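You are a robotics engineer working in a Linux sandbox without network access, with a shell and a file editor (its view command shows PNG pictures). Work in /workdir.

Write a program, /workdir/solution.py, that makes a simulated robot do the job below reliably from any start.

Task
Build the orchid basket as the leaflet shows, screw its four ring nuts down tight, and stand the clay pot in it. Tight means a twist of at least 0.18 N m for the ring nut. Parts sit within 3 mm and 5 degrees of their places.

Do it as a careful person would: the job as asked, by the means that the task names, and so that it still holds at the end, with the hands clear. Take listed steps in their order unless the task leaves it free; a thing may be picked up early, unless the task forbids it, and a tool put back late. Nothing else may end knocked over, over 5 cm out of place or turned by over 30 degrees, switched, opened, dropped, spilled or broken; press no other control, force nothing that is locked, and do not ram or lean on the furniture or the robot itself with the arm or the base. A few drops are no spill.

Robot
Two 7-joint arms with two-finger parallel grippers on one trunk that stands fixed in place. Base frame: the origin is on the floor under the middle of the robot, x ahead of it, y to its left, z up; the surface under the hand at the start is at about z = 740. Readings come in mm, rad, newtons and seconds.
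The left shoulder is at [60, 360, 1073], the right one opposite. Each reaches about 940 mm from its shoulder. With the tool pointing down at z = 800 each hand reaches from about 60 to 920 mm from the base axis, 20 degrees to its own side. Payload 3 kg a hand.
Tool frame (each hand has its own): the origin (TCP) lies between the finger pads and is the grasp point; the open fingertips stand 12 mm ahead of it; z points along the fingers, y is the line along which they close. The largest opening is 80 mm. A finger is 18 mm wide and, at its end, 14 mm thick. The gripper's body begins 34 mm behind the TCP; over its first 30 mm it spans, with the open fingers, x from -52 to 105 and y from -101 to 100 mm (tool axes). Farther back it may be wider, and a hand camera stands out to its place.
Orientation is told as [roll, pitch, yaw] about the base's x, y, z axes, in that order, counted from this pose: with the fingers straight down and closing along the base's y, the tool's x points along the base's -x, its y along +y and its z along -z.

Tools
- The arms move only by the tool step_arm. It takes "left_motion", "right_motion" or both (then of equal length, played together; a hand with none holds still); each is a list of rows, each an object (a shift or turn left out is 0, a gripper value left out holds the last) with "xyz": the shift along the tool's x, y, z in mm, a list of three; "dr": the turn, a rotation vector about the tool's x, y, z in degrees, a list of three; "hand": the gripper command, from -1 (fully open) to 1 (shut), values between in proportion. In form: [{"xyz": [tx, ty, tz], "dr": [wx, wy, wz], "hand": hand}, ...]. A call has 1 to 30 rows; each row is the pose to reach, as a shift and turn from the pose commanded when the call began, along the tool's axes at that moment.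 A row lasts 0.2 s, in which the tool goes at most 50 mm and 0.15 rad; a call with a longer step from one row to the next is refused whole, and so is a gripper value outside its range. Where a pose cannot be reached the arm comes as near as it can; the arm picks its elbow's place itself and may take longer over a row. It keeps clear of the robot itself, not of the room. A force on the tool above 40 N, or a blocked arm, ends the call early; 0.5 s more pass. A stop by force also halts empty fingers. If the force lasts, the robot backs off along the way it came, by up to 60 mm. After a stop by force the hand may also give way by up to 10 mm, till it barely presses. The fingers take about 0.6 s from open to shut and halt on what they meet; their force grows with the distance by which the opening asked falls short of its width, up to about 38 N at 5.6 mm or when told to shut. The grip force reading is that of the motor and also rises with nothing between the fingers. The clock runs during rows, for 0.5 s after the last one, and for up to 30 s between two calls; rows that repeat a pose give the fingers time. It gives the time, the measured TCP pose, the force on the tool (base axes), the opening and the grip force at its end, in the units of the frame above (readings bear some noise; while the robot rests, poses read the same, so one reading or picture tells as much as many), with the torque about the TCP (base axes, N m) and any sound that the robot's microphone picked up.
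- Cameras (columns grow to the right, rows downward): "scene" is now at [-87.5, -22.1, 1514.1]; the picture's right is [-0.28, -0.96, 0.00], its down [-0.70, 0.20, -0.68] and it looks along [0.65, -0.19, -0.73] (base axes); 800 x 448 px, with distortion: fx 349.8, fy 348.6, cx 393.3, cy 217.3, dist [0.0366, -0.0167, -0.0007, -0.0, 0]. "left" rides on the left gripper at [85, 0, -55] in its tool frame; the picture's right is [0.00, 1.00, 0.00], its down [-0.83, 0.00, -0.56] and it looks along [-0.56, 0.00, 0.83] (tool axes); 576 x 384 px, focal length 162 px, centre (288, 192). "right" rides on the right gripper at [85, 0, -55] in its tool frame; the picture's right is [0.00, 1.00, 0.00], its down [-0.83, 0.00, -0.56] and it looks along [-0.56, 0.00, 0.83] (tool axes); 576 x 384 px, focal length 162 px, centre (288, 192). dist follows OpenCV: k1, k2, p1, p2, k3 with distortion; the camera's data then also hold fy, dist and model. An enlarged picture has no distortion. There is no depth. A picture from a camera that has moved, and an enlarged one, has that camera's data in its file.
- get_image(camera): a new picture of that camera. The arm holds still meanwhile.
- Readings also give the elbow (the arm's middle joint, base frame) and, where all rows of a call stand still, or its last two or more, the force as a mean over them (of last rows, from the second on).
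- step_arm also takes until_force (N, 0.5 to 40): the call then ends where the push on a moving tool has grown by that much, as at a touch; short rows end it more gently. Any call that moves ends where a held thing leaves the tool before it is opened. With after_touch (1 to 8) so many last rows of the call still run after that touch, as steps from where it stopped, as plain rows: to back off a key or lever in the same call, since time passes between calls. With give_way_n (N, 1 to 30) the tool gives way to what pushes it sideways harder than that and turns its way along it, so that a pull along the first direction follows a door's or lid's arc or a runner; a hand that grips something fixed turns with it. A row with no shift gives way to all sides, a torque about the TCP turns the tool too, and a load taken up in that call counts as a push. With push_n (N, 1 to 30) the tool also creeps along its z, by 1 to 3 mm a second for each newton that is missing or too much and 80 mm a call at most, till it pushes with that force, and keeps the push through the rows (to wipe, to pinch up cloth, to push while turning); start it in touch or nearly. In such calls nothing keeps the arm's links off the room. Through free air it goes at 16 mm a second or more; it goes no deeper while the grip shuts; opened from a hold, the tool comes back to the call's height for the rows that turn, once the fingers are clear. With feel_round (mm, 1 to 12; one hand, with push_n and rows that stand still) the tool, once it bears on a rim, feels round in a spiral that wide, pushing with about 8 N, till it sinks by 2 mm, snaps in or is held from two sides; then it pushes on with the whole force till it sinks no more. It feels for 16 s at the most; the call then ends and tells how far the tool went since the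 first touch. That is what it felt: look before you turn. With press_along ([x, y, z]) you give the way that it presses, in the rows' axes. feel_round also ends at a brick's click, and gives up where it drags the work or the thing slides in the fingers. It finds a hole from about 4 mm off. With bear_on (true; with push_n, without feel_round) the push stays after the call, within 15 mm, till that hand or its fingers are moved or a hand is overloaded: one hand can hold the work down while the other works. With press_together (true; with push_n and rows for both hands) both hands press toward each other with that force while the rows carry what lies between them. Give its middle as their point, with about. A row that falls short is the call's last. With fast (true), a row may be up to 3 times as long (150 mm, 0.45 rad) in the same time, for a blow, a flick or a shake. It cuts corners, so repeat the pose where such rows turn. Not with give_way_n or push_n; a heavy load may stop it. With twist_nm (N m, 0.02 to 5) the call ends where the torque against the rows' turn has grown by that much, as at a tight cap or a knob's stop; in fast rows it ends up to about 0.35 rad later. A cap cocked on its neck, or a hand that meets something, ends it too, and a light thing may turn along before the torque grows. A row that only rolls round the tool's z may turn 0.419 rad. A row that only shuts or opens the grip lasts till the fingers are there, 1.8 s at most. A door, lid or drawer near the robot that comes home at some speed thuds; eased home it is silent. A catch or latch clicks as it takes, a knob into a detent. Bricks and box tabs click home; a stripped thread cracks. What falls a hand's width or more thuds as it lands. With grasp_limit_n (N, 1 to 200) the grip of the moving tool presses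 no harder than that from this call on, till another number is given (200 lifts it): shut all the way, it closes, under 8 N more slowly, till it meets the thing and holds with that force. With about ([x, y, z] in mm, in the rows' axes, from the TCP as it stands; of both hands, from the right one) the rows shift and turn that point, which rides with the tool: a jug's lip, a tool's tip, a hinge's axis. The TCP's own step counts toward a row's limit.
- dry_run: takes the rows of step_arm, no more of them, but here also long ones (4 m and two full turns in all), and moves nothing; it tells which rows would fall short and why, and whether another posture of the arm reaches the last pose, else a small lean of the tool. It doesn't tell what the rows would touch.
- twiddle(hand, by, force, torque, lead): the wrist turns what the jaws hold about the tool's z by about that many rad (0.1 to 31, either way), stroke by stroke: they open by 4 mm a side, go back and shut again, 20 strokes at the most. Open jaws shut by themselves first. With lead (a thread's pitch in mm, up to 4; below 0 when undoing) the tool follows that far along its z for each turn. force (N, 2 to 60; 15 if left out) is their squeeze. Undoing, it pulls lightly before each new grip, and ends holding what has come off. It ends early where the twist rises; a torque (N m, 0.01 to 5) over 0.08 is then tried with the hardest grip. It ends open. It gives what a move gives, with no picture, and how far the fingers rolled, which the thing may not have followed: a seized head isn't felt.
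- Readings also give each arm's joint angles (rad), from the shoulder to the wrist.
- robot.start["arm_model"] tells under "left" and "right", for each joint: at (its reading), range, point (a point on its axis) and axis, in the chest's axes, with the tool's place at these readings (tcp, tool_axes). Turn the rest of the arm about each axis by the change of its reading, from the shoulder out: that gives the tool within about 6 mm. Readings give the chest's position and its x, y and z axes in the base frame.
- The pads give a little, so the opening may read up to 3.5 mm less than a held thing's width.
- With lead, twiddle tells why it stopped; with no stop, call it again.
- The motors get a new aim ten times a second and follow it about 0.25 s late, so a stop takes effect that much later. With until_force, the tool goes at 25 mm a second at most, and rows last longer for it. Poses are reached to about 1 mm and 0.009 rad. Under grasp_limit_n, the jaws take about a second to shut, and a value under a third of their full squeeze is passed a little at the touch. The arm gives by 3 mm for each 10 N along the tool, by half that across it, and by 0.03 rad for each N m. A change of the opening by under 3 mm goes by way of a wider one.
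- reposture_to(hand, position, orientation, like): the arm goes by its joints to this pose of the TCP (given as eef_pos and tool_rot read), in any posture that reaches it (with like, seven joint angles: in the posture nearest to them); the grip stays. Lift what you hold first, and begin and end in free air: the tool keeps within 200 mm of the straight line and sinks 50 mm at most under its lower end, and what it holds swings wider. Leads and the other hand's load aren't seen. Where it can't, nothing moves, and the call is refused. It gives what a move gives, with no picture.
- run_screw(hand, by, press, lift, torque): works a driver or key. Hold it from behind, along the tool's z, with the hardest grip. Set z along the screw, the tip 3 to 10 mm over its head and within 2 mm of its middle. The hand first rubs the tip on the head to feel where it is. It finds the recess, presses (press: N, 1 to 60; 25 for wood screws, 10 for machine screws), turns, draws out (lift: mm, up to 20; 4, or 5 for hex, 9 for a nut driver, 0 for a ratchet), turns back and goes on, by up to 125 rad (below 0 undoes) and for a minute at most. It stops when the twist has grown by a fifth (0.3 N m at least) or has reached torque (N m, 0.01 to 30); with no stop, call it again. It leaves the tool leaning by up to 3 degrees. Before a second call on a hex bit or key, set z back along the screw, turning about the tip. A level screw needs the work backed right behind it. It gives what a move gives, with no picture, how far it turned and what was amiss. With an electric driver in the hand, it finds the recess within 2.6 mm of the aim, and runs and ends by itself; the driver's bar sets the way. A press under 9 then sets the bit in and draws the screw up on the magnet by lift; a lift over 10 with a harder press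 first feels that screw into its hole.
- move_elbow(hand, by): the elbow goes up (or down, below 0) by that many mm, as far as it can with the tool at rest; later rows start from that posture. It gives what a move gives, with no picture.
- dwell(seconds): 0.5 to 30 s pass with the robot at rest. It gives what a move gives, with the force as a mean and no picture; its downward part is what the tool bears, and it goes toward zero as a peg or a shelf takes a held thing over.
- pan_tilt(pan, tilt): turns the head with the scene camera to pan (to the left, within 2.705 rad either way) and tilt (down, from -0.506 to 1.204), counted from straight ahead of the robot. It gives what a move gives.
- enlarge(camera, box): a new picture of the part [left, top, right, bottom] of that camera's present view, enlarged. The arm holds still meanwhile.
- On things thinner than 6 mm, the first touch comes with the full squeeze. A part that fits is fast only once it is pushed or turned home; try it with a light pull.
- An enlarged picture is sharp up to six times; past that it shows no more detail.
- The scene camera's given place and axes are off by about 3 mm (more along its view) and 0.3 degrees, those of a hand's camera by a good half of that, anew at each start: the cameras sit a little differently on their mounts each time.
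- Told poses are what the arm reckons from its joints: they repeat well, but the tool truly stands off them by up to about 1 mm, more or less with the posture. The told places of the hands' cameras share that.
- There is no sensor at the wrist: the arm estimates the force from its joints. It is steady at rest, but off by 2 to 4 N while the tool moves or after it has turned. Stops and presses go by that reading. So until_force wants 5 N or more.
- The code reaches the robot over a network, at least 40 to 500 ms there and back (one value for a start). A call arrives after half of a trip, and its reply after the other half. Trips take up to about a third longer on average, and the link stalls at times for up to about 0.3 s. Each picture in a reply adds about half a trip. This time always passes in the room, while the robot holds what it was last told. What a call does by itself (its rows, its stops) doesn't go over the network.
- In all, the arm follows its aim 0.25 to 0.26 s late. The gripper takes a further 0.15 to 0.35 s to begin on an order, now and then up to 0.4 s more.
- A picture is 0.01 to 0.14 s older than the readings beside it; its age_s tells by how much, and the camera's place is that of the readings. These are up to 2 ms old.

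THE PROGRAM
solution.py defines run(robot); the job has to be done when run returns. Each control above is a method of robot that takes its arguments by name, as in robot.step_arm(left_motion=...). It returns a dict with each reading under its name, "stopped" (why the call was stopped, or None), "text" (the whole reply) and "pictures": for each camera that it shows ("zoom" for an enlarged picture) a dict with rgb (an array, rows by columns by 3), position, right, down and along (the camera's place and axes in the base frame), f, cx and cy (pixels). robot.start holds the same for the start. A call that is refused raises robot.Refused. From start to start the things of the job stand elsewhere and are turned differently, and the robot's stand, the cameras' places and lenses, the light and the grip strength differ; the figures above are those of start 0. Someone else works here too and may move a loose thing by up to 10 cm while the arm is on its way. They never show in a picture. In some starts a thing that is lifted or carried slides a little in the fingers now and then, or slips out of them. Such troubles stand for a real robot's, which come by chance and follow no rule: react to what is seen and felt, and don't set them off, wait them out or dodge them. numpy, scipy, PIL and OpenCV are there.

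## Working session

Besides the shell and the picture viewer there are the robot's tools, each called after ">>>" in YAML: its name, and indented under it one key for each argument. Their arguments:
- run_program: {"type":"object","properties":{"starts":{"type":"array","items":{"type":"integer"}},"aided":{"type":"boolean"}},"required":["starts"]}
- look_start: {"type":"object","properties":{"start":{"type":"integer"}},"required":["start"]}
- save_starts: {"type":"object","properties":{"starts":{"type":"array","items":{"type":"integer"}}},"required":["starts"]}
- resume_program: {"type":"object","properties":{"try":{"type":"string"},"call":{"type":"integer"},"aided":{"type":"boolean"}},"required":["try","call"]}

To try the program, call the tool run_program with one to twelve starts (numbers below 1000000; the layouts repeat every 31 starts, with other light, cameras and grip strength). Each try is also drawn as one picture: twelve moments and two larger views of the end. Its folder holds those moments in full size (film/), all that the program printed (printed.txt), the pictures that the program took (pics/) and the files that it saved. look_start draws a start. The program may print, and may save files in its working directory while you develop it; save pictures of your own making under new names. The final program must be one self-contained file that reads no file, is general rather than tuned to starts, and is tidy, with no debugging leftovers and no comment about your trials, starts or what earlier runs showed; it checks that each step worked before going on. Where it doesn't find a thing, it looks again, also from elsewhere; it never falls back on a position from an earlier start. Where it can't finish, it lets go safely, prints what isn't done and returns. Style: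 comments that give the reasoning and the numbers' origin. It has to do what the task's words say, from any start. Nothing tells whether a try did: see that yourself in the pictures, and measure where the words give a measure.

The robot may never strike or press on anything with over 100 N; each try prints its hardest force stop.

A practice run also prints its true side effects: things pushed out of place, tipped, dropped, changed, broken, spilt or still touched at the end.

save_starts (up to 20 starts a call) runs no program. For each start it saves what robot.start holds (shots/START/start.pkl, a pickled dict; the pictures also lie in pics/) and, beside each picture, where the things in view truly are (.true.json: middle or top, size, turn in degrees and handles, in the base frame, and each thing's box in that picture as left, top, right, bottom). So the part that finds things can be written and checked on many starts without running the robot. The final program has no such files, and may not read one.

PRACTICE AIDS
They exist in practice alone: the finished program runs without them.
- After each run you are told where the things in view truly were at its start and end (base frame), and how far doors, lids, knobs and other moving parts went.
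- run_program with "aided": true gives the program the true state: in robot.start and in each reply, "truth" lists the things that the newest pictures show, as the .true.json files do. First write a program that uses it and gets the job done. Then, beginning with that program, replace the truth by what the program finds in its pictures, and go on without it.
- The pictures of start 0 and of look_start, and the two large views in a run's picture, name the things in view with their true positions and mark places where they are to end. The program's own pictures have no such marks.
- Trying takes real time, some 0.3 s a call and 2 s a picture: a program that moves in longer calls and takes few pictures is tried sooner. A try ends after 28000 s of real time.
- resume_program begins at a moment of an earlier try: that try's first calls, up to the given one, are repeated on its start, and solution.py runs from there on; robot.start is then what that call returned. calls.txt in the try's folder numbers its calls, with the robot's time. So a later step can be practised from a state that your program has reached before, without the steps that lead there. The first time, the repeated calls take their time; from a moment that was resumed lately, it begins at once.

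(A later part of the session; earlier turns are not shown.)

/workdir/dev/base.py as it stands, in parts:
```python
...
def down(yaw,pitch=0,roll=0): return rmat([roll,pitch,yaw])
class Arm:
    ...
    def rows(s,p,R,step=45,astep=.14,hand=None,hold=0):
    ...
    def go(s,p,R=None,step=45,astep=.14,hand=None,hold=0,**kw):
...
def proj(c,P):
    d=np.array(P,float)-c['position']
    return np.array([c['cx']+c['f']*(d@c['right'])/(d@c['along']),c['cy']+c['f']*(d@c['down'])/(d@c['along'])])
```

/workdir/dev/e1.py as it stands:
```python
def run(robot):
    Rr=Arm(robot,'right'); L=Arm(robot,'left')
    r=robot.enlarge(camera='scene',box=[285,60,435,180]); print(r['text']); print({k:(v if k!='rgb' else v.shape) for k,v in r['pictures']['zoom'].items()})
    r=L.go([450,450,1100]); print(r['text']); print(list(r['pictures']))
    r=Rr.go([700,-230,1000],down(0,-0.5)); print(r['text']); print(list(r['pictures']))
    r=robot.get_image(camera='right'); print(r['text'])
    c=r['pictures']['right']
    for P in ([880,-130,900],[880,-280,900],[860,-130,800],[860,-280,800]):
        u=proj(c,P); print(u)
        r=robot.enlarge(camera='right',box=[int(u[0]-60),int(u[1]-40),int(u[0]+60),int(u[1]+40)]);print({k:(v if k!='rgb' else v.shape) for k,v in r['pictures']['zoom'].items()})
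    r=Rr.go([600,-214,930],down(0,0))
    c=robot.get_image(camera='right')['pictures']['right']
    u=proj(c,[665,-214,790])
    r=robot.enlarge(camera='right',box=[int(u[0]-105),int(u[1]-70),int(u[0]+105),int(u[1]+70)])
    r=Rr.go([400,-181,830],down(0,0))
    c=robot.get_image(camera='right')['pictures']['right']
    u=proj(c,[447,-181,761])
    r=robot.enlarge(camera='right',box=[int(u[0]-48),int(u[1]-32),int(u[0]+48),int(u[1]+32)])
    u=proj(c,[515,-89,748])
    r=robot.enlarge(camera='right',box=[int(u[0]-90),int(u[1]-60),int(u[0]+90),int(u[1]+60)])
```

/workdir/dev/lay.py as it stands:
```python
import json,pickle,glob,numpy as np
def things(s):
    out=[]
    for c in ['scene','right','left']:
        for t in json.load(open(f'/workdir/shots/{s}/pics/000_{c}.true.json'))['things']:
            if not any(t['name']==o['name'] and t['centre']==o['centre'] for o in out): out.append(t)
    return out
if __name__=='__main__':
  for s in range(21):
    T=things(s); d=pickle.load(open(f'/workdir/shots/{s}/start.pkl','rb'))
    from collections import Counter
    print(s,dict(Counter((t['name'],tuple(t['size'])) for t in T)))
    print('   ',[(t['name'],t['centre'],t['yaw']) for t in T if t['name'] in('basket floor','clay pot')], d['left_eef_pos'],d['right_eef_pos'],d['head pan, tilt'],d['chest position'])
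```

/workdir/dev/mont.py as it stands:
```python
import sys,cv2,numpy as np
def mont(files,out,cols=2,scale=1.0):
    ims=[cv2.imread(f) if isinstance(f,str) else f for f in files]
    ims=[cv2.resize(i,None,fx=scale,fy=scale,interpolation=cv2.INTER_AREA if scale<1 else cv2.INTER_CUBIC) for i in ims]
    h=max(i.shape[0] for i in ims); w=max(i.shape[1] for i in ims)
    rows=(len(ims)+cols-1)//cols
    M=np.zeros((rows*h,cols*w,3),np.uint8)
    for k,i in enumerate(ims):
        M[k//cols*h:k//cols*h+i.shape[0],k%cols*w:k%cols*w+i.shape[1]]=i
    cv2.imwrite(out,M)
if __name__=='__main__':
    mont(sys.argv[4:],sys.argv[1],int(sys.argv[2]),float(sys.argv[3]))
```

>>> run_program:
  starts: [0]
  aided: true

```text
start 0: the program ran to its end; ended at 17 s after 15 calls; force stops 0; side effects: none; picture: runs/004_start0/film.png
truly, at the start (base frame, mm): basket floor middle [665.0, -214.0, 792.0], turned 142.0 degrees; dark slat middle [515.0, -89.0, 748.0], turned 88.0 degrees; dark slat middle [563.0, 42.0, 748.0], turned -83.0 degrees; pale slat middle [474.0, -341.0, 748.0], turned -112.0 degrees; pale slat middle [580.0, -477.0, 748.0], turned -90.0 degrees; dark slat middle [622.0, 71.0, 748.0], turned -85.0 degrees; dark slat middle [688.0, 37.0, 748.0], turned 90.0 degrees; pale slat middle [503.0, -534.0, 748.0], turned -95.0 degrees; pale slat middle [683.0, -451.0, 748.0], turned -56.0 degrees; dark slat middle [734.0, 20.0, 748.0], turned -89.0 degrees; dark slat middle [884.0, 105.0, 748.0], turned -77.0 degrees; clay pot middle [842.0, -518.0, 785.0], turned 147.0 degrees; ring nut middle [441.0, -79.0, 761.0], turned -137.0 degrees; ring nut middle [463.0, 32.0, 761.0], turned 68.0 degrees; ring nut middle [456.0, -506.0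, 761.0], turned -5.0 degrees; ring nut middle [447.0, -181.0, 761.0], turned 83.0 degrees
truly, at the end (base frame, mm): basket floor middle [665.0, -214.0, 792.0], turned 142.0 degrees; dark slat middle [515.0, -89.0, 748.0], turned 88.0 degrees; dark slat middle [563.0, 42.0, 748.0], turned -83.0 degrees; pale slat middle [474.0, -341.0, 748.0], turned -112.0 degrees; pale slat middle [580.0, -477.0, 748.0], turned -90.0 degrees; dark slat middle [622.0, 71.0, 748.0], turned -85.0 degrees; dark slat middle [688.0, 37.0, 748.0], turned 90.0 degrees; pale slat middle [503.0, -534.0, 748.0], turned -95.0 degrees; pale slat middle [683.0, -451.0, 748.0], turned -56.0 degrees; dark slat middle [734.0, 20.0, 748.0], turned -89.0 degrees; dark slat middle [884.0, 105.0, 748.0], turned -77.0 degrees; clay pot middle [842.0, -518.0, 785.0], turned 147.0 degrees; ring nut middle [441.0, -79.0, 761.0], turned -137.0 degrees; ring nut middle [463.0, 32.0, 761.0], turned 68.0 degrees; ring nut middle [456.0, -506.0, 761.0], turned -5.0 degrees; ring nut middle [447.0, -181.0, 761.0], turned 83.0 degrees
, -0.105, 1.147, -0.134]
left_elbow: [-15.2, 376.9, 1390.0]
right_eef_pos: [482.3, -397.6, 1069.9]
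right_tool_rot: [0.0, 0.0, 0.0]
right_ft_force: [0.4, 1.9, 0.2]
right_ft_torque: [-0.27, 0.13, -0.06]
right_opening: 80.1
right_grasp_force: 0.1
right_joint angles: [-0.098, -0.372, 0.009, 2.466, 0.003, 1.047, -0.093]
right_elbow: [23.1, -356.0, 1396.8]
left joints allow a turn about the tool's z of: [4.363, -3.316]
chest position: [-0.1, -0.0, 1073.0]
chest axes: [[1.0, 0.0, 0.0001], [0.0, 1.0, 0.0], [-0.0001, 0.0, 1.0]]
head pan, tilt: [-0.281, 0.822]
[]
clock: 6.6
left_eef_pos: [451.0, 449.2, 1100.2]
left_tool_rot: [0.0, 0.002, 0.002]
left_ft_force: [-0.4, 0.3, 0.4]
left_ft_torque: [-0.07, -0.08, -0.09]
left_opening: 80.1
left_grasp_force: 0.2
left_joint angles: [0.005, -0.483, -0.208, 2.471, -0.105, 1.148, -0.134]
left_elbow: [-15.2, 376.9, 1390.0]
right_eef_pos: [699.6, -231.0, 999.9]
right_tool_rot: [0.0, -0.499, 0.003]
right_ft_force: [-1.8, -0.1, -0.3]
right_ft_torque: [-0.15, -0.19, -0.04]
right_opening: 80.1
right_grasp_force: 0.1
right_joint angles: [0.065, 0.234, 0.122, 2.135, -0.379, 0.3, 0.506]
right_elbow: [211.9, -340.1, 1361.1]
right joints allow a turn about the tool's z of: [2.618, -4.538]
chest position: [0.0, -0.0, 1073.0]
chest axes: [[1.0, 0.0, 0.0], [0.0, 1.0, 0.0], [0.0, 0.0, 1.0]]
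head pan, tilt: [-0.281, 0.822]
[]
taken
[342.24701075 210.07416772]
{'position': array([ 598.1, -231.3, 1007.1]), 'right': array([-3.4e-03,  1.0e+00, -1.0e-04]), 'down': array([0.4564, 0.0016, 0.8899]), 'along': array([ 0.8898,  0.003 , -0.4564]), 'f': 777.8, 'cx': 28.8, 'cy': 105.6, 'age_s': 0.075, 'rgb': (384, 576, 3)}
[261.21675939 209.97964877]
{'position': array([ 598.1, -231.3, 1007. ]), 'right': array([-3.4e-03,  1.0e+00, -1.0e-04]), 'down': array([0.4564, 0.0016, 0.8898]), 'along': array([ 0.8898,  0.003 , -0.4564]), 'f': 777.8, 'cx': 417.6, 'cy': 110.4, 'age_s': 0.089, 'rgb': (384, 576, 3)}
[337.67472123 160.06076224]
{'position': array([ 598.1, -231.4, 1007. ]), 'right': array([-3.4e-03,  1.0e+00, -1.0e-04]), 'down': array([0.4564, 0.0016, 0.8898]), 'along': array([ 0.8898,  0.003 , -0.4564]), 'f': 777.8, 'cx': 52.8, 'cy': 345.6, 'age_s': 0.092, 'rgb': (384, 576, 3)}
[263.52610538 159.90554004]
{'position': array([ 598.1, -231.3, 1007. ]), 'right': array([-3.3e-03,  1.0e+00, -1.0e-04]), 'down': array([0.4564, 0.0016, 0.8898]), 'along': array([ 0.8898,  0.003 , -0.4564]), 'f': 777.8, 'cx': 408.0, 'cy': 350.4, 'age_s': 0.066, 'rgb': (384, 576, 3)}
```

```bash
cd /workdir; ls runs/004_start0 runs/004_start0/*/; cat runs/004_start0/calls.txt; head -30 runs/004_start0/printed.txt; cd runs/004_start0/pics; python3 /workdir/dev/mont.py /workdir/v/m1.png 2 1.3 $(ls *zoom*.png | sed -n '2,5p')
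```

```text
runs/004_start0:
calls.txt
film
film.png
pics
printed.txt
solution.py

runs/004_start0/film/:
00_0s.png
01_0s.png
02_7s.png
03_7s.png
04_7s.png
05_7s.png
06_12s.png
07_12s.png
08_12s.png
09_12s.png
10_17s.png
11_17s.png

runs/004_start0/pics/:
000_left.json
000_left.png
000_right.json
000_right.png
000_scene.json
000_scene.png
001_zoom.json
001_zoom.png
005_right.json
005_right.png
006_zoom.json
006_zoom.png
007_zoom.json
007_zoom.png
008_zoom.json
008_zoom.png
009_zoom.json
009_zoom.png
011_right.json
011_right.png
012_zoom.json
012_zoom.png
015_right.json
015_right.png
016_zoom.json
016_zoom.png
017_zoom.json
017_zoom.png
1 0.2 s enlarge
2 3.6 s step_arm
3 6.6 s step_arm
4 6.9 s get_image
5 7.4 s enlarge
6 8.0 s enlarge
7 8.5 s enlarge
8 9.0 s enlarge
9 11.0 s step_arm
10 11.4 s get_image
11 12.0 s enlarge
12 15.0 s step_arm
13 15.4 s get_image
14 16.0 s enlarge
15 16.6 s enlarge
3.75 times; it has an f, cx and cy of its own
{'position': array([ -87.5,  -22. , 1514.1]), 'right': array([-0.2774, -0.9607,  0.    ]), 'down': array([-0.7041,  0.2034, -0.6803]), 'along': array([ 0.6536, -0.1887, -0.7329]), 'f': 1312.9, 'cx': 524.1, 'cy': 587.7, 'age_s': 0.073, 'rgb': (448, 800, 3)}
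clock: 3.6
left_eef_pos: [450.9, 449.0, 1099.3]
left_tool_rot: [0.0, 0.002, 0.002]
left_ft_force: [0.1, -0.1, 1.3]
left_ft_torque: [-0.15, 0.04, 0.04]
left_opening: 80.1
left_grasp_force: 0.0
left_joint angles: [0.005, -0.482, -0.208, 2.473, -0.105, 1.147, -0.134]
left_elbow: [-15.2, 376.9, 1390.0]
right_eef_pos: [482.3, -397.6, 1069.9]
right_tool_rot: [0.0, 0.0, 0.0]
right_ft_force: [0.4, 1.9, 0.2]
right_ft_torque: [-0.27, 0.13, -0.06]
right_opening: 80.1
right_grasp_force: 0.1
right_joint angles: [-0.098, -0.372, 0.009, 2.466, 0.003, 1.047, -0.093]
right_elbow: [23.1, -356.0, 1396.8]
left joints allow a turn about the tool's z of: [4.363, -3.316]
chest position: [-0.1, -0.0, 1073.0]
chest axes: [[1.0, 0.0, 0.0001], [0.0, 1.0, 0.0], [-0.0001, 0.0, 1.0]]
head pan, tilt: [-0.281, 0.822]
[]
clock: 6.6
left_eef_pos: [451.0, 449.2, 1100.2]
left_tool_rot: [0.0, 0.002, 0.002]
left_ft_force: [-0.4, 0.3, 0.4]
left_ft_torque: [-0.07, -0.08, -0.09]
left_opening: 80.1
```

View /workdir/v/m1.png

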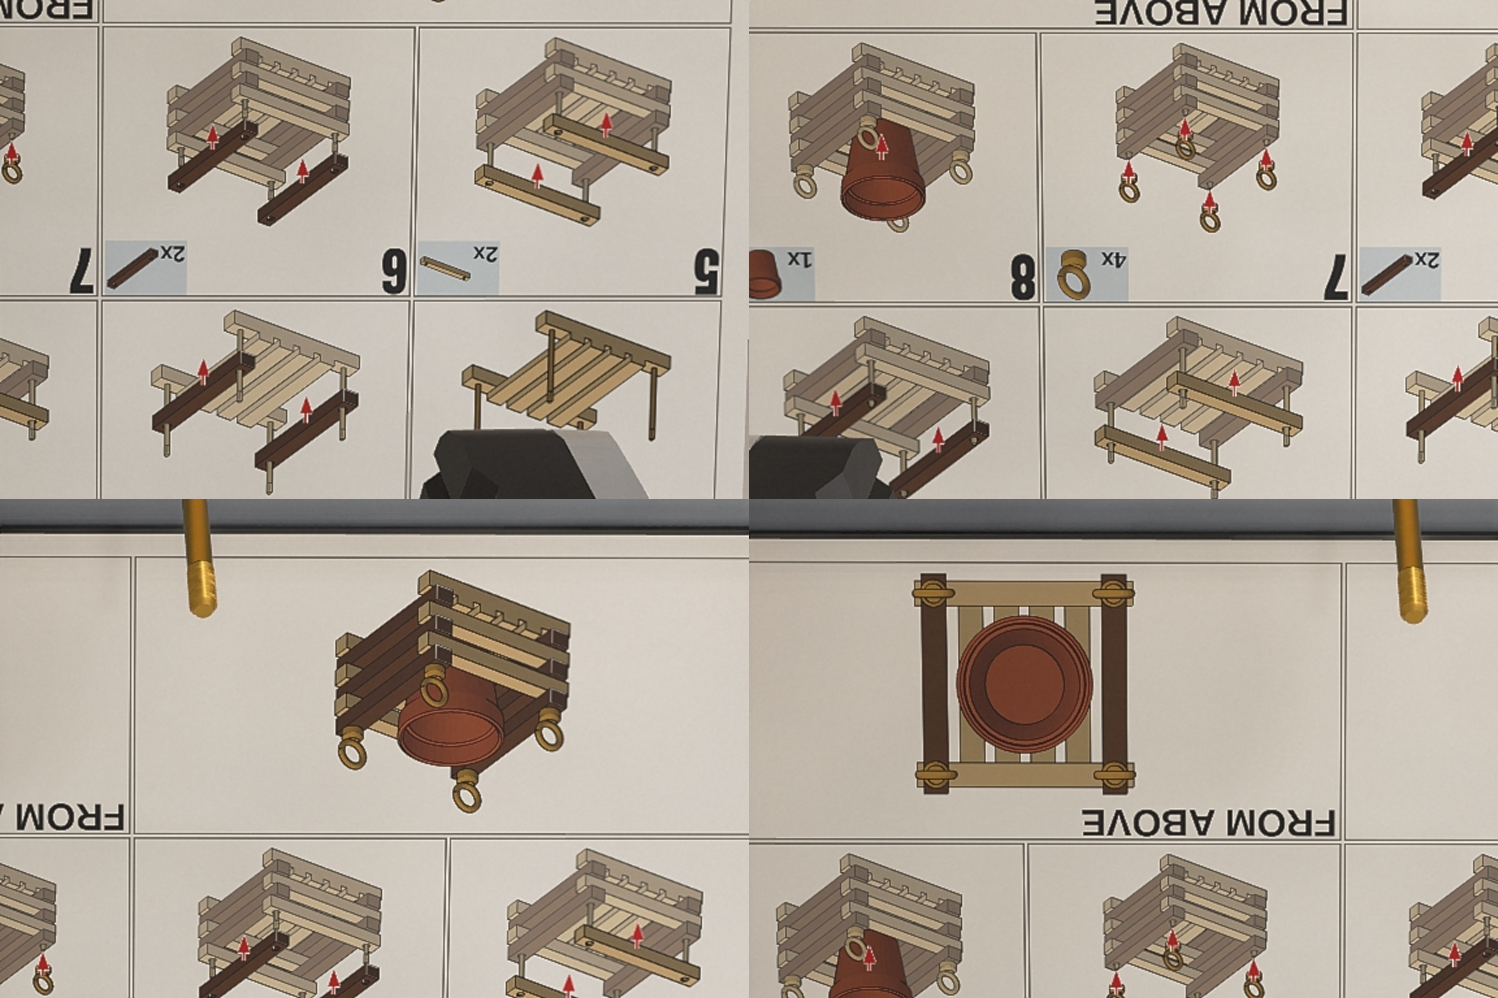

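View /workdir/runs/004_start0/film.png

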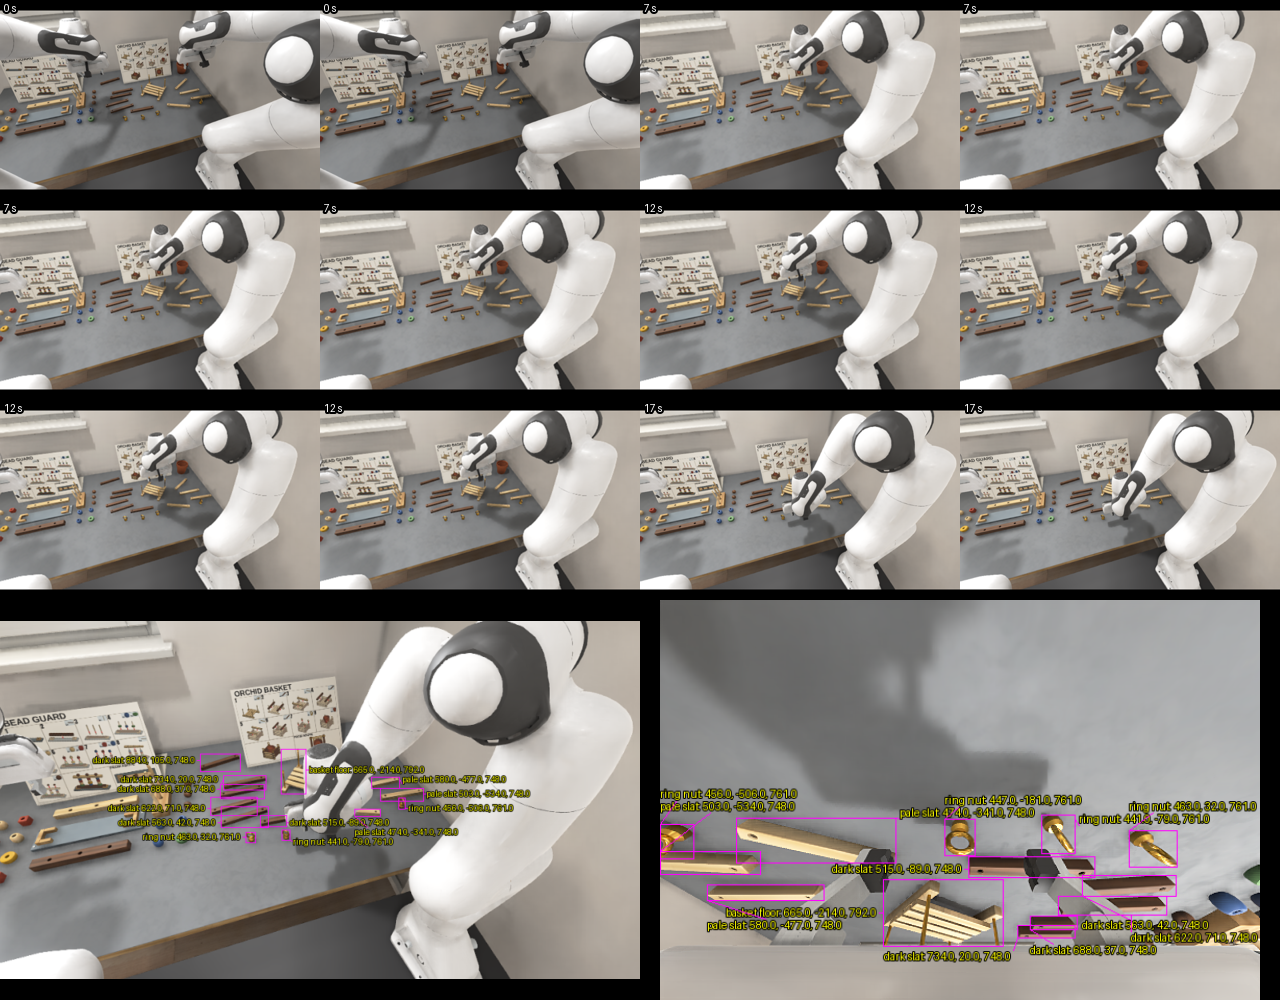

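```bash
cd /workdir/runs/004_start0/pics; python3 /workdir/dev/mont.py /workdir/v/m1.png 2 1.3 012_zoom.png 016_zoom.png 017_zoom.png 011_right.png; python3 -c "
import cv2
a=cv2.imread('009_zoom.png')[40:260,100:330]; b=cv2.imread('008_zoom.png')[40:260,230:460]
import numpy as np
cv2.imwrite('/workdir/v/m2.png',cv2.resize(np.hstack([a,b])[::-1,::-1],None,fx=3,fy=3,interpolation=cv2.INTER_CUBIC))"
```

```text
(no output)
```

View /workdir/v/m1.png

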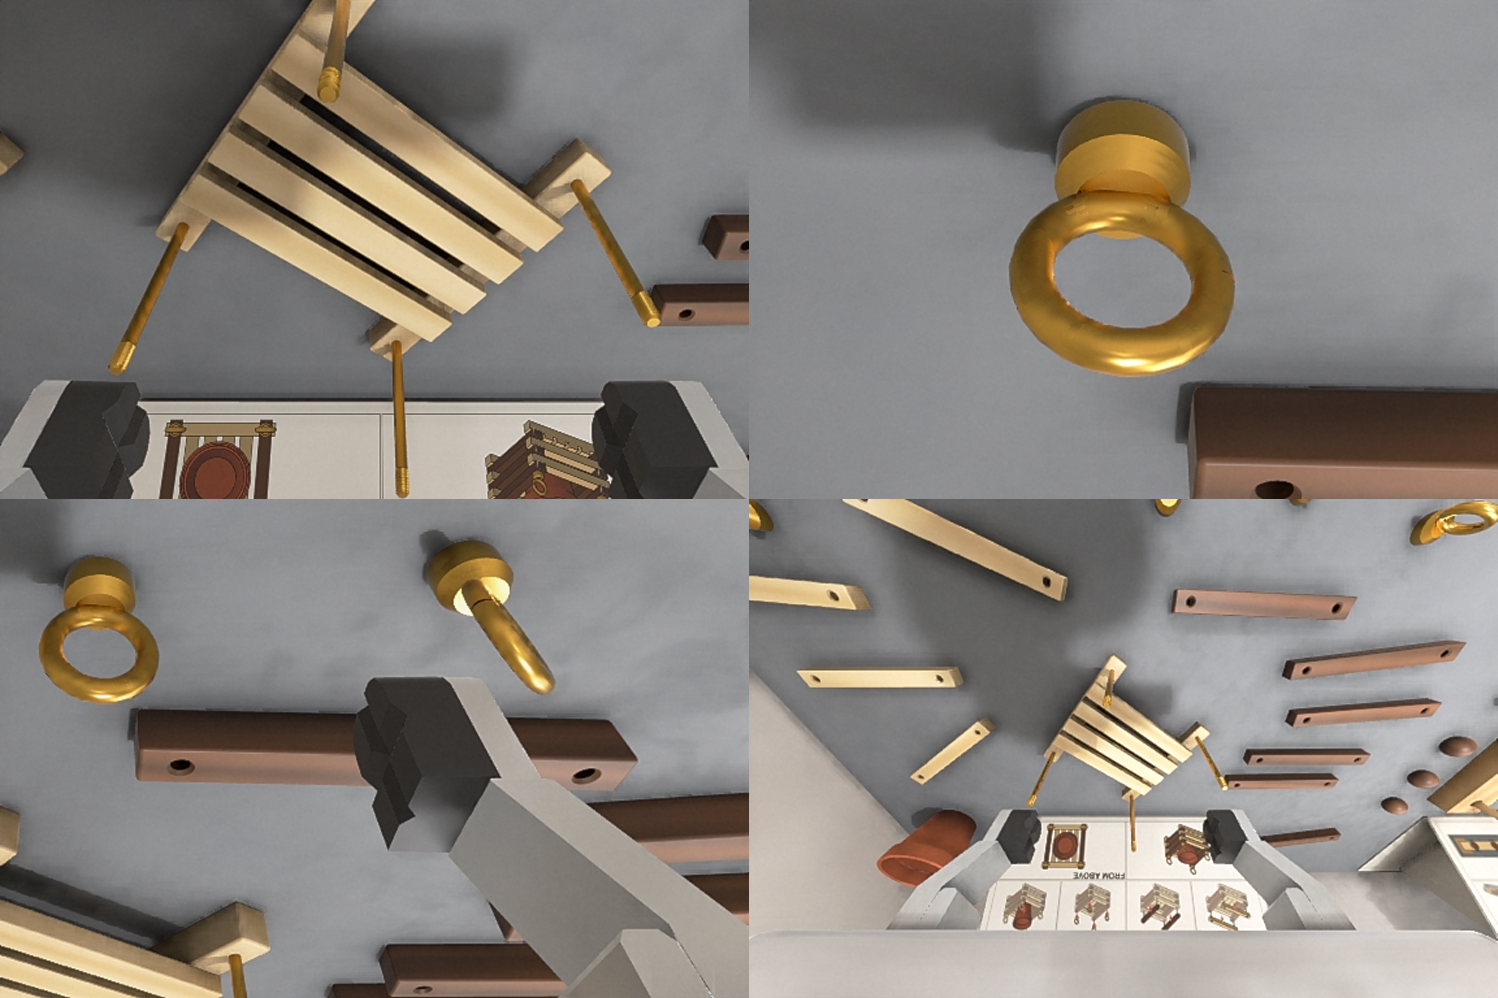

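View /workdir/v/m2.png

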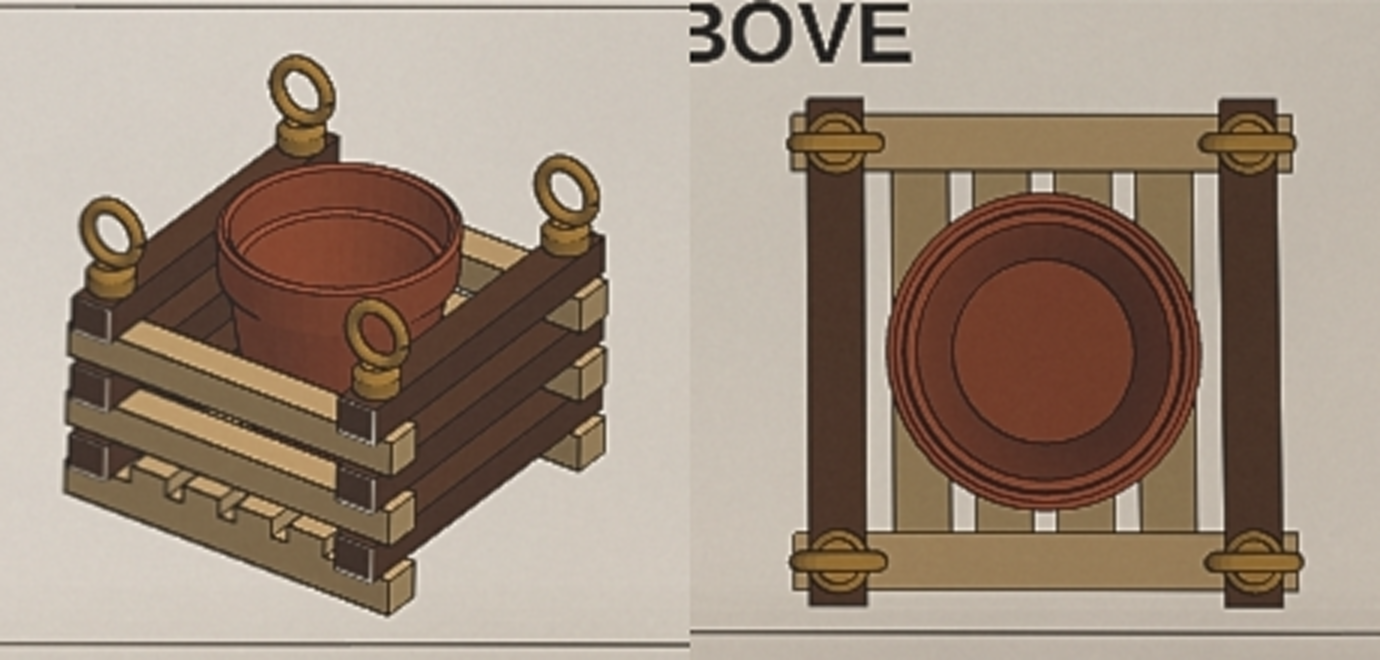

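```bash
cd /workdir; cat > dev/top.py <<'E'
import sys; sys.path.insert(0,'/workdir/dev')
from lay import *; from mont import mont
import cv2
def project(c,P):
    d=np.asarray(P,float)-c['position']; z=d@c['along']; x=d@c['right']/z; y=d@c['down']/z
    if 'dist' in c:
        k1,k2,p1,p2,k3=c['dist']; r2=x*x+y*y; g=1+k1*r2+k2*r2*r2+k3*r2**3
        x,y=x*g+2*p1*x*y+p2*(r2+2*x*x),y*g+p1*(r2+2*y*y)+2*p2*x*y
    return np.stack([c['cx']+c['f']*x,c['cy']+c.get('fy',c['f'])*y],-1)
def ortho(c,z=740,x0=200,x1=1100,y0=-750,y1=450,s=3):
    X,Y=np.meshgrid(np.arange(x1,x0,-s),np.arange(y1,y0,-s),indexing='ij')
    u=project(c,np.stack([X,Y,np.full(X.shape,z)],-1)).astype(np.float32)
    return cv2.remap(c['rgb'][...,::-1],u[...,0],u[...,1],cv2.INTER_LINEAR)
if __name__=='__main__':
  ims=[]
  for s in range(31):
    d=pickle.load(open(f'/workdir/shots/{s}/start.pkl','rb')); T=things(s)
    im=ortho(d['pictures']['scene'])
    px=lambda x,y:(int((450-y)/3),int((1100-x)/3))
    for t in T:
        x,y,_=t['centre']; b=cv2.boxPoints(((x,y),t['size'][:2],t['yaw']))
        cv2.polylines(im,[np.array([px(*p) for p in b])],True,{'d':(0,0,255),'p':(0,255,255),'r':(0,255,0),'c':(255,0,255),'b':(255,0,0)}[t['name'][0]],1)
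    for sy in(360,-360): cv2.circle(im,px(60,sy),int(806/3),(255,255,0),1)
    cv2.putText(im,str(s),(5,20),0,.7,(0,0,255),2)
    ims.append(im)
    far=[(t['name'],t['centre'][:2],t['yaw'],int(np.hypot(t['centre'][0]-60,t['centre'][1]-360)),int(np.hypot(t['centre'][0]-60,t['centre'][1]+360))) for t in T]
    print(s,len(T),[f for f in far if min(f[3:])>750], 'basket',[f[1:] for f in far if f[0][0]=='b'])
  mont(ims[:16],'/workdir/v/m1.png',4); mont(ims[16:],'/workdir/v/m2.png',4)
E
python3 dev/top.py
```

```text
0 16 [('dark slat', [734.0, 20.0], -89.0, 754, 773), ('dark slat', [884.0, 105.0], -77.0, 862, 946), ('clay pot', [842.0, -518.0], 147.0, 1175, 797)] basket [([665.0, -214.0], 142.0, 833, 622)]
1 16 [('dark slat', [838.0, 63.0], -81.0, 832, 885), ('dark slat', [884.0, 228.0], -33.0, 834, 1012), ('clay pot', [871.0, -421.0], 119.0, 1125, 813)] basket [([768.0, -137.0], 157.0, 865, 742)]
2 16 [('pale slat', [811.0, -119.0], -78.0, 890, 788), ('dark slat', [784.0, 124.0], -85.0, 761, 870), ('dark slat', [825.0, 115.0], -90.0, 803, 900), ('clay pot', [889.0, -418.0], 101.0, 1136, 831)] basket [([671.0, -97.0], -91.0, 763, 665)]
3 16 [('dark slat', [832.0, 210.0], 132.0, 786, 959)] basket [([621.0, -117.0], -88.0, 736, 611)]
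4 16 [('pale slat', [786.0, -82.0], 89.0, 849, 777), ('dark slat', [885.0, 195.0], 52.0, 841, 994)] basket [([680.0, -107.0], -86.0, 776, 669)]
5 16 [('pale slat', [820.0, -444.0], -18.0, 1106, 764), ('dark slat', [878.0, 168.0], 151.0, 840, 973), ('clay pot', [815.0, -335.0], 90.0, 1026, 755), ('ring nut', [806.0, -82.0], 118.0, 867, 796), ('ring nut', [809.0, 6.0], 8.0, 828, 833), ('ring nut', [811.0, -149.0], 14.0, 907, 780)] basket [([659.0, -130.0], -90.0, 773, 641)]
6 16 [('dark slat', [787.0, 100.0], -94.0, 772, 860), ('dark slat', [840.0, 134.0], -91.0, 812, 923), ('ring nut', [811.0, -143.0], 71.0, 903, 781)] basket [([700.0, -110.0], -90.0, 794, 687)]
7 16 [('clay pot', [812.0, -431.0], 165.0, 1091, 755)] basket [([638.0, -99.0], -84.0, 738, 634)]
8 16 [('dark slat', [778.0, 109.0], -91.0, 760, 857)] basket [([697.0, -94.0], -83.0, 782, 690)]
9 16 [('dark slat', [780.0, 48.0], -89.0, 784, 827), ('dark slat', [824.0, 55.0], -88.0, 822, 869), ('clay pot', [890.0, -468.0], 31.0, 1172, 836), ('ring nut', [814.0, -101.0], -27.0, 883, 797)] basket [([665.0, -155.0], -78.0, 794, 638)]
10 16 [('dark slat', [881.0, 142.0], -149.0, 849, 962), ('clay pot', [809.0, -443.0], -36.0, 1098, 753)] basket [([644.0, -181.0], -106.0, 796, 610)]
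11 16 [('dark slat', [804.0, 162.0], 95.0, 769, 908), ('clay pot', [835.0, -413.0], 115.0, 1094, 776), ('ring nut', [761.0, -78.0], -107.0, 826, 755), ('ring nut', [793.0, 13.0], -8.0, 810, 822)] basket [([640.0, -93.0], 104.0, 735, 638)]
12 16 [] basket [([650.0, -160.0], -90.0, 786, 622)]
13 16 [('dark slat', [770.0, 34.0], -96.0, 781, 811), ('dark slat', [833.0, -5.0], -83.0, 854, 850), ('clay pot', [875.0, -523.0], -4.0, 1201, 831), ('ring nut', [831.0, -268.0], -4.0, 994, 776)] basket [([697.0, -226.0], 74.0, 865, 650)]
14 16 [('clay pot', [830.0, -410.0], 158.0, 1088, 771)] basket [([647.0, -130.0], -90.0, 764, 630)]
15 16 [('dark slat', [784.0, 145.0], -93.0, 755, 882), ('dark slat', [834.0, 124.0], -90.0, 809, 912), ('clay pot', [811.0, -347.0], 90.0, 1031, 751)] basket [([716.0, -176.0], 96.0, 847, 681)]
16 16 [('dark slat', [819.0, -33.0], -90.0, 854, 826), ('dark slat', [856.0, 208.0], 127.0, 810, 977), ('clay pot', [907.0, -429.0], -37.0, 1157, 849)] basket [([665.0, -84.0], -106.0, 750, 664)]
17 16 [('pale slat', [946.0, -371.0], -21.0, 1148, 886), ('dark slat', [789.0, 61.0], -114.0, 787, 841)] basket [([676.0, -135.0], 106.0, 790, 655)]
18 16 [('dark slat', [883.0, 184.0], 48.0, 841, 986), ('clay pot', [835.0, -413.0], -117.0, 1094, 776), ('ring nut', [830.0, 48.0], 150.0, 830, 871)] basket [([710.0, -73.0], -97.0, 781, 710)]
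19 16 [('pale slat', [770.0, -95.0], 106.0, 843, 757), ('dark slat', [780.0, 144.0], -91.0, 751, 878), ('dark slat', [828.0, 109.0], -97.0, 807, 899), ('clay pot', [870.0, -410.0], -139.0, 1117, 811), ('ring nut', [835.0, -6.0], -62.0, 857, 852)] basket [([629.0, -146.0], 6.0, 761, 607)]
20 16 [('dark slat', [839.0, 145.0], -84.0, 808, 928), ('clay pot', [850.0, -417.0], -26.0, 1108, 792), ('ring nut', [826.0, -11.0], -5.0, 851, 841)] basket [([704.0, -76.0], -96.0, 777, 703)]
21 16 [('dark slat', [792.0, 129.0], -94.0, 767, 880)] basket [([649.0, -126.0], -92.0, 763, 633)]
22 16 [('dark slat', [768.0, 99.0], -85.0, 754, 843), ('dark slat', [812.0, 105.0], -90.0, 794, 884), ('clay pot', [867.0, -423.0], 158.0, 1124, 809)] basket [([741.0, -101.0], -103.0, 822, 728)]
23 16 [('pale slat', [845.0, -451.0], -5.0, 1128, 790), ('dark slat', [791.0, 94.0], -84.0, 777, 860), ('dark slat', [925.0, 218.0], 106.0, 876, 1040), ('ring nut', [807.0, -26.0], 98.0, 840, 818)] basket [([684.0, -133.0], -89.0, 795, 664)]
24 16 [('dark slat', [784.0, 122.0], -86.0, 762, 869), ('pale slat', [867.0, -176.0], -81.0, 968, 827), ('dark slat', [830.0, 126.0], -85.0, 804, 910), ('dark slat', [884.0, 112.0], -96.0, 860, 949), ('clay pot', [930.0, -427.0], 121.0, 1173, 872)] basket [([750.0, -110.0], -90.0, 834, 733)]
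25 16 [('dark slat', [764.0, 75.0], -97.0, 759, 827), ('dark slat', [869.0, 213.0], 163.0, 822, 991), ('clay pot', [815.0, -335.0], 90.0, 1026, 755), ('ring nut', [807.0, -162.0], 77.0, 911, 772), ('ring nut', [815.0, -61.0], 78.0, 864, 812)] basket [([692.0, -141.0], 91.0, 806, 668)]
26 16 [('dark slat', [768.0, 99.0], -103.0, 754, 843), ('clay pot', [836.0, -442.0], -73.0, 1115, 780), ('ring nut', [772.0, -39.0], -115.0, 816, 781)] basket [([623.0, -164.0], -100.0, 769, 596)]
27 16 [('dark slat', [787.0, 93.0], -87.0, 774, 856), ('dark slat', [835.0, 140.0], -92.0, 805, 922)] basket [([702.0, -130.0], -173.0, 807, 681)]
28 16 [('dark slat', [780.0, 27.0], -92.0, 793, 817), ('dark slat', [825.0, 65.0], -90.0, 819, 875), ('dark slat', [866.0, 11.0], 91.0, 878, 887), ('clay pot', [915.0, -446.0], -127.0, 1175, 859)] basket [([763.0, -159.0], -88.0, 873, 731)]
29 16 [('dark slat', [822.0, 15.0], -108.0, 836, 849), ('clay pot', [809.0, -439.0], 96.0, 1095, 753)] basket [([715.0, -203.0], -93.0, 863, 673)]
30 16 [('dark slat', [761.0, 27.0], -95.0, 776, 800)] basket [([635.0, -85.0], -99.0, 727, 637)]
```

View /workdir/v/m1.png

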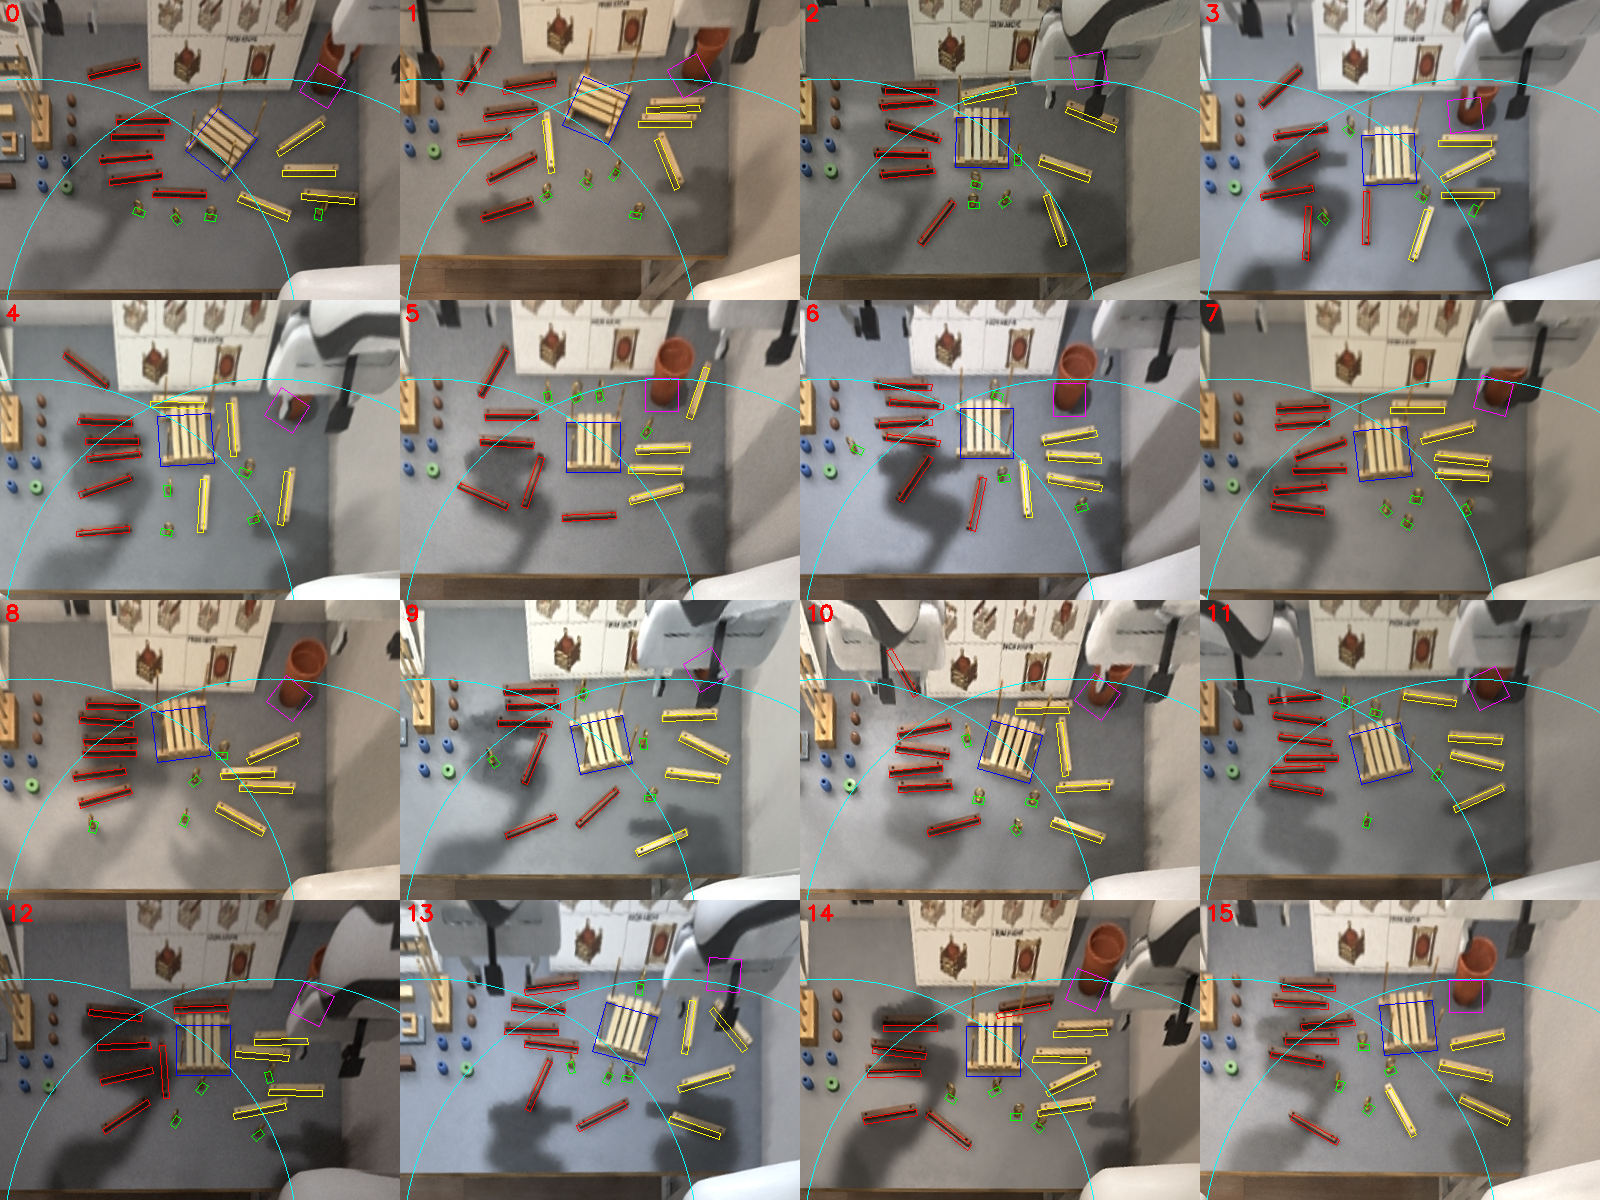

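View /workdir/v/m2.png

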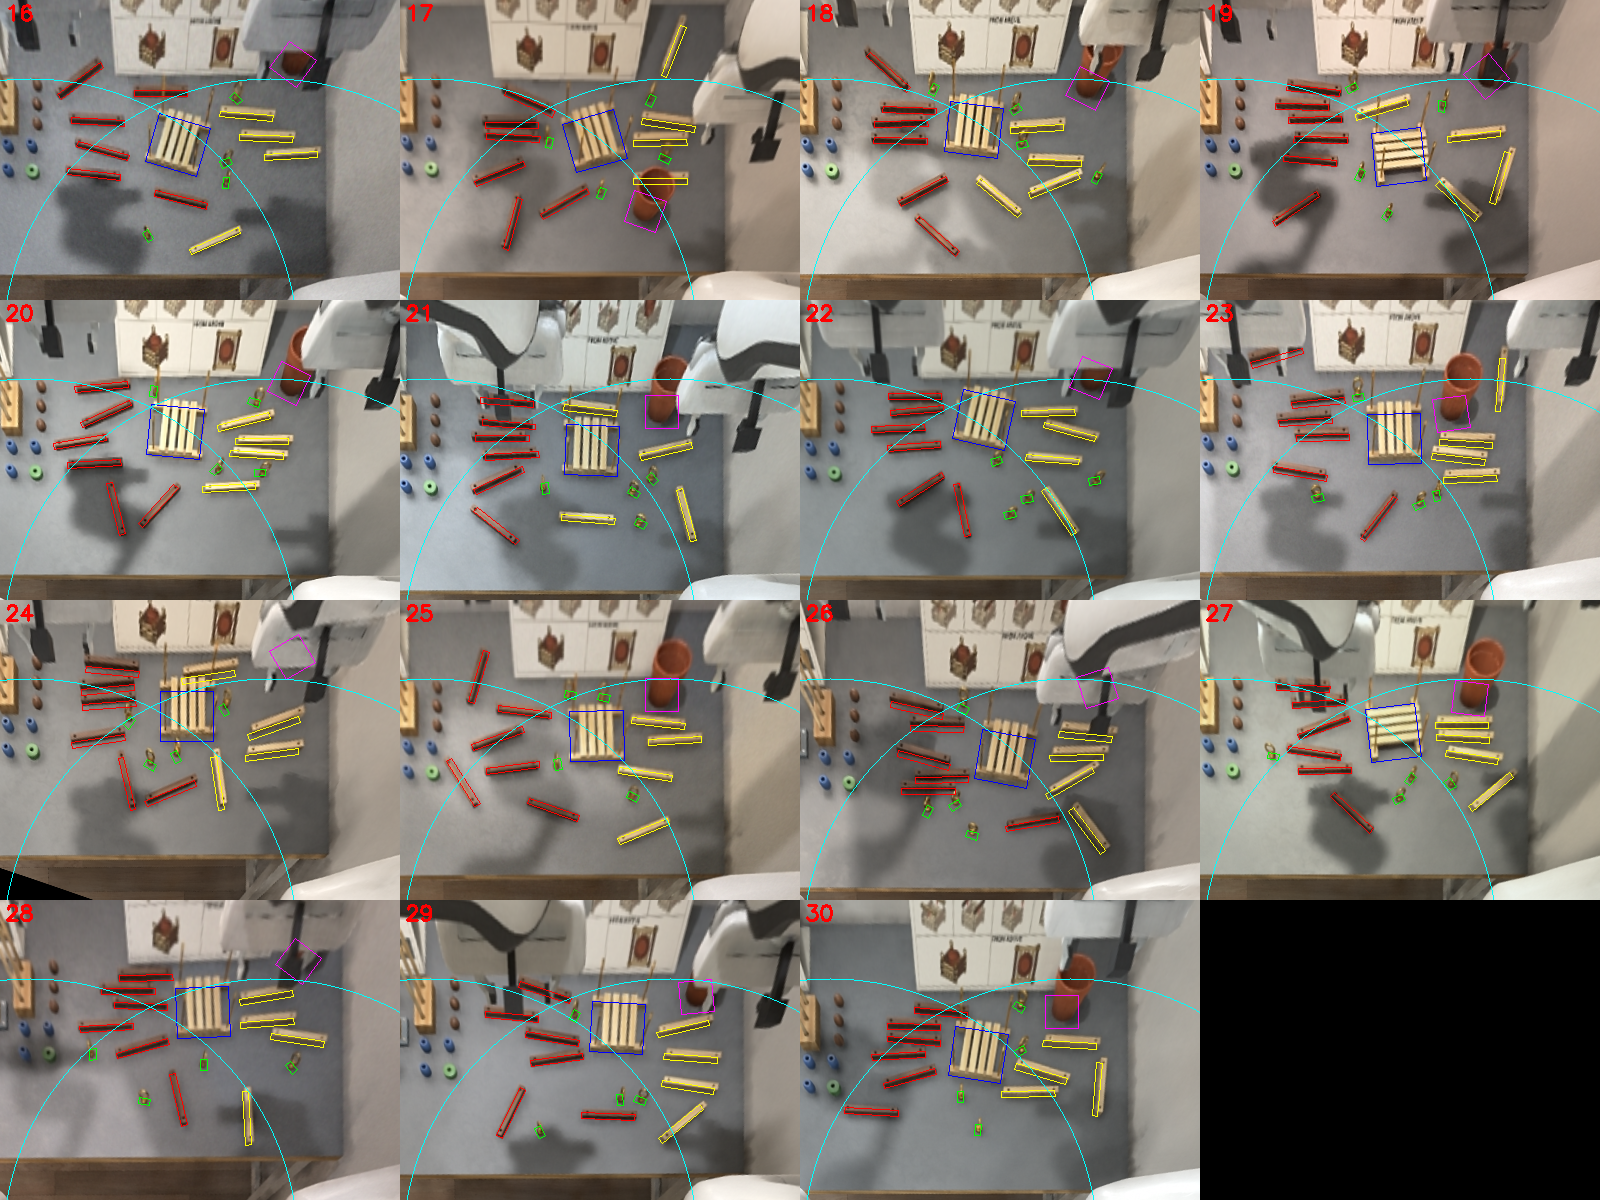

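```bash
cd /workdir; cat > dev/e2.py <<'E'
import time
def run(robot):
    Rr=Arm(robot,'right'); L=Arm(robot,'left')
    # left camera looks horizontally along -y at the right hand
    Rl=down(-math.pi/2,-0.977)
    r=L.go([560,380,1120]);r=L.go([560,250,1080],Rl); print(r['stopped'],L.pm,r['left_tool_rot'])
    for yaw,hand in ((0,-1),(math.pi/2,-1),(math.pi/2,0.45),(-math.pi/2,0.45)):
        r=Rr.go([560,-150,960],down(yaw),hand=hand,hold=3); print(r['stopped'],Rr.pm,r['right_tool_rot'],r['right_opening'],r['right_joint angles'])
        c=robot.get_image(camera='left')['pictures']['left']
        u=proj(c,[560,-150,1050])
        z=robot.enlarge(camera='left',box=[int(u[0]-75),int(u[1]-50),int(u[0]+75),int(u[1]+50)])['pictures']['zoom']
        pickle.dump((z,Rr.pm,Rr.Rm),open(f'hand_{yaw:.1f}_{hand}.pkl','wb'))
    r=robot.dry_run(right_motion=Rr.rows([900,-100,760],down(0),step=200,astep=1)); print(r)
    r=robot.dry_run(right_motion=Rr.rows([700,-100,860],down(0),step=200,astep=1)); print({k:v for k,v in r.items()})
E
cat dev/base.py dev/e2.py > solution.py
```

```text
(no output)
```

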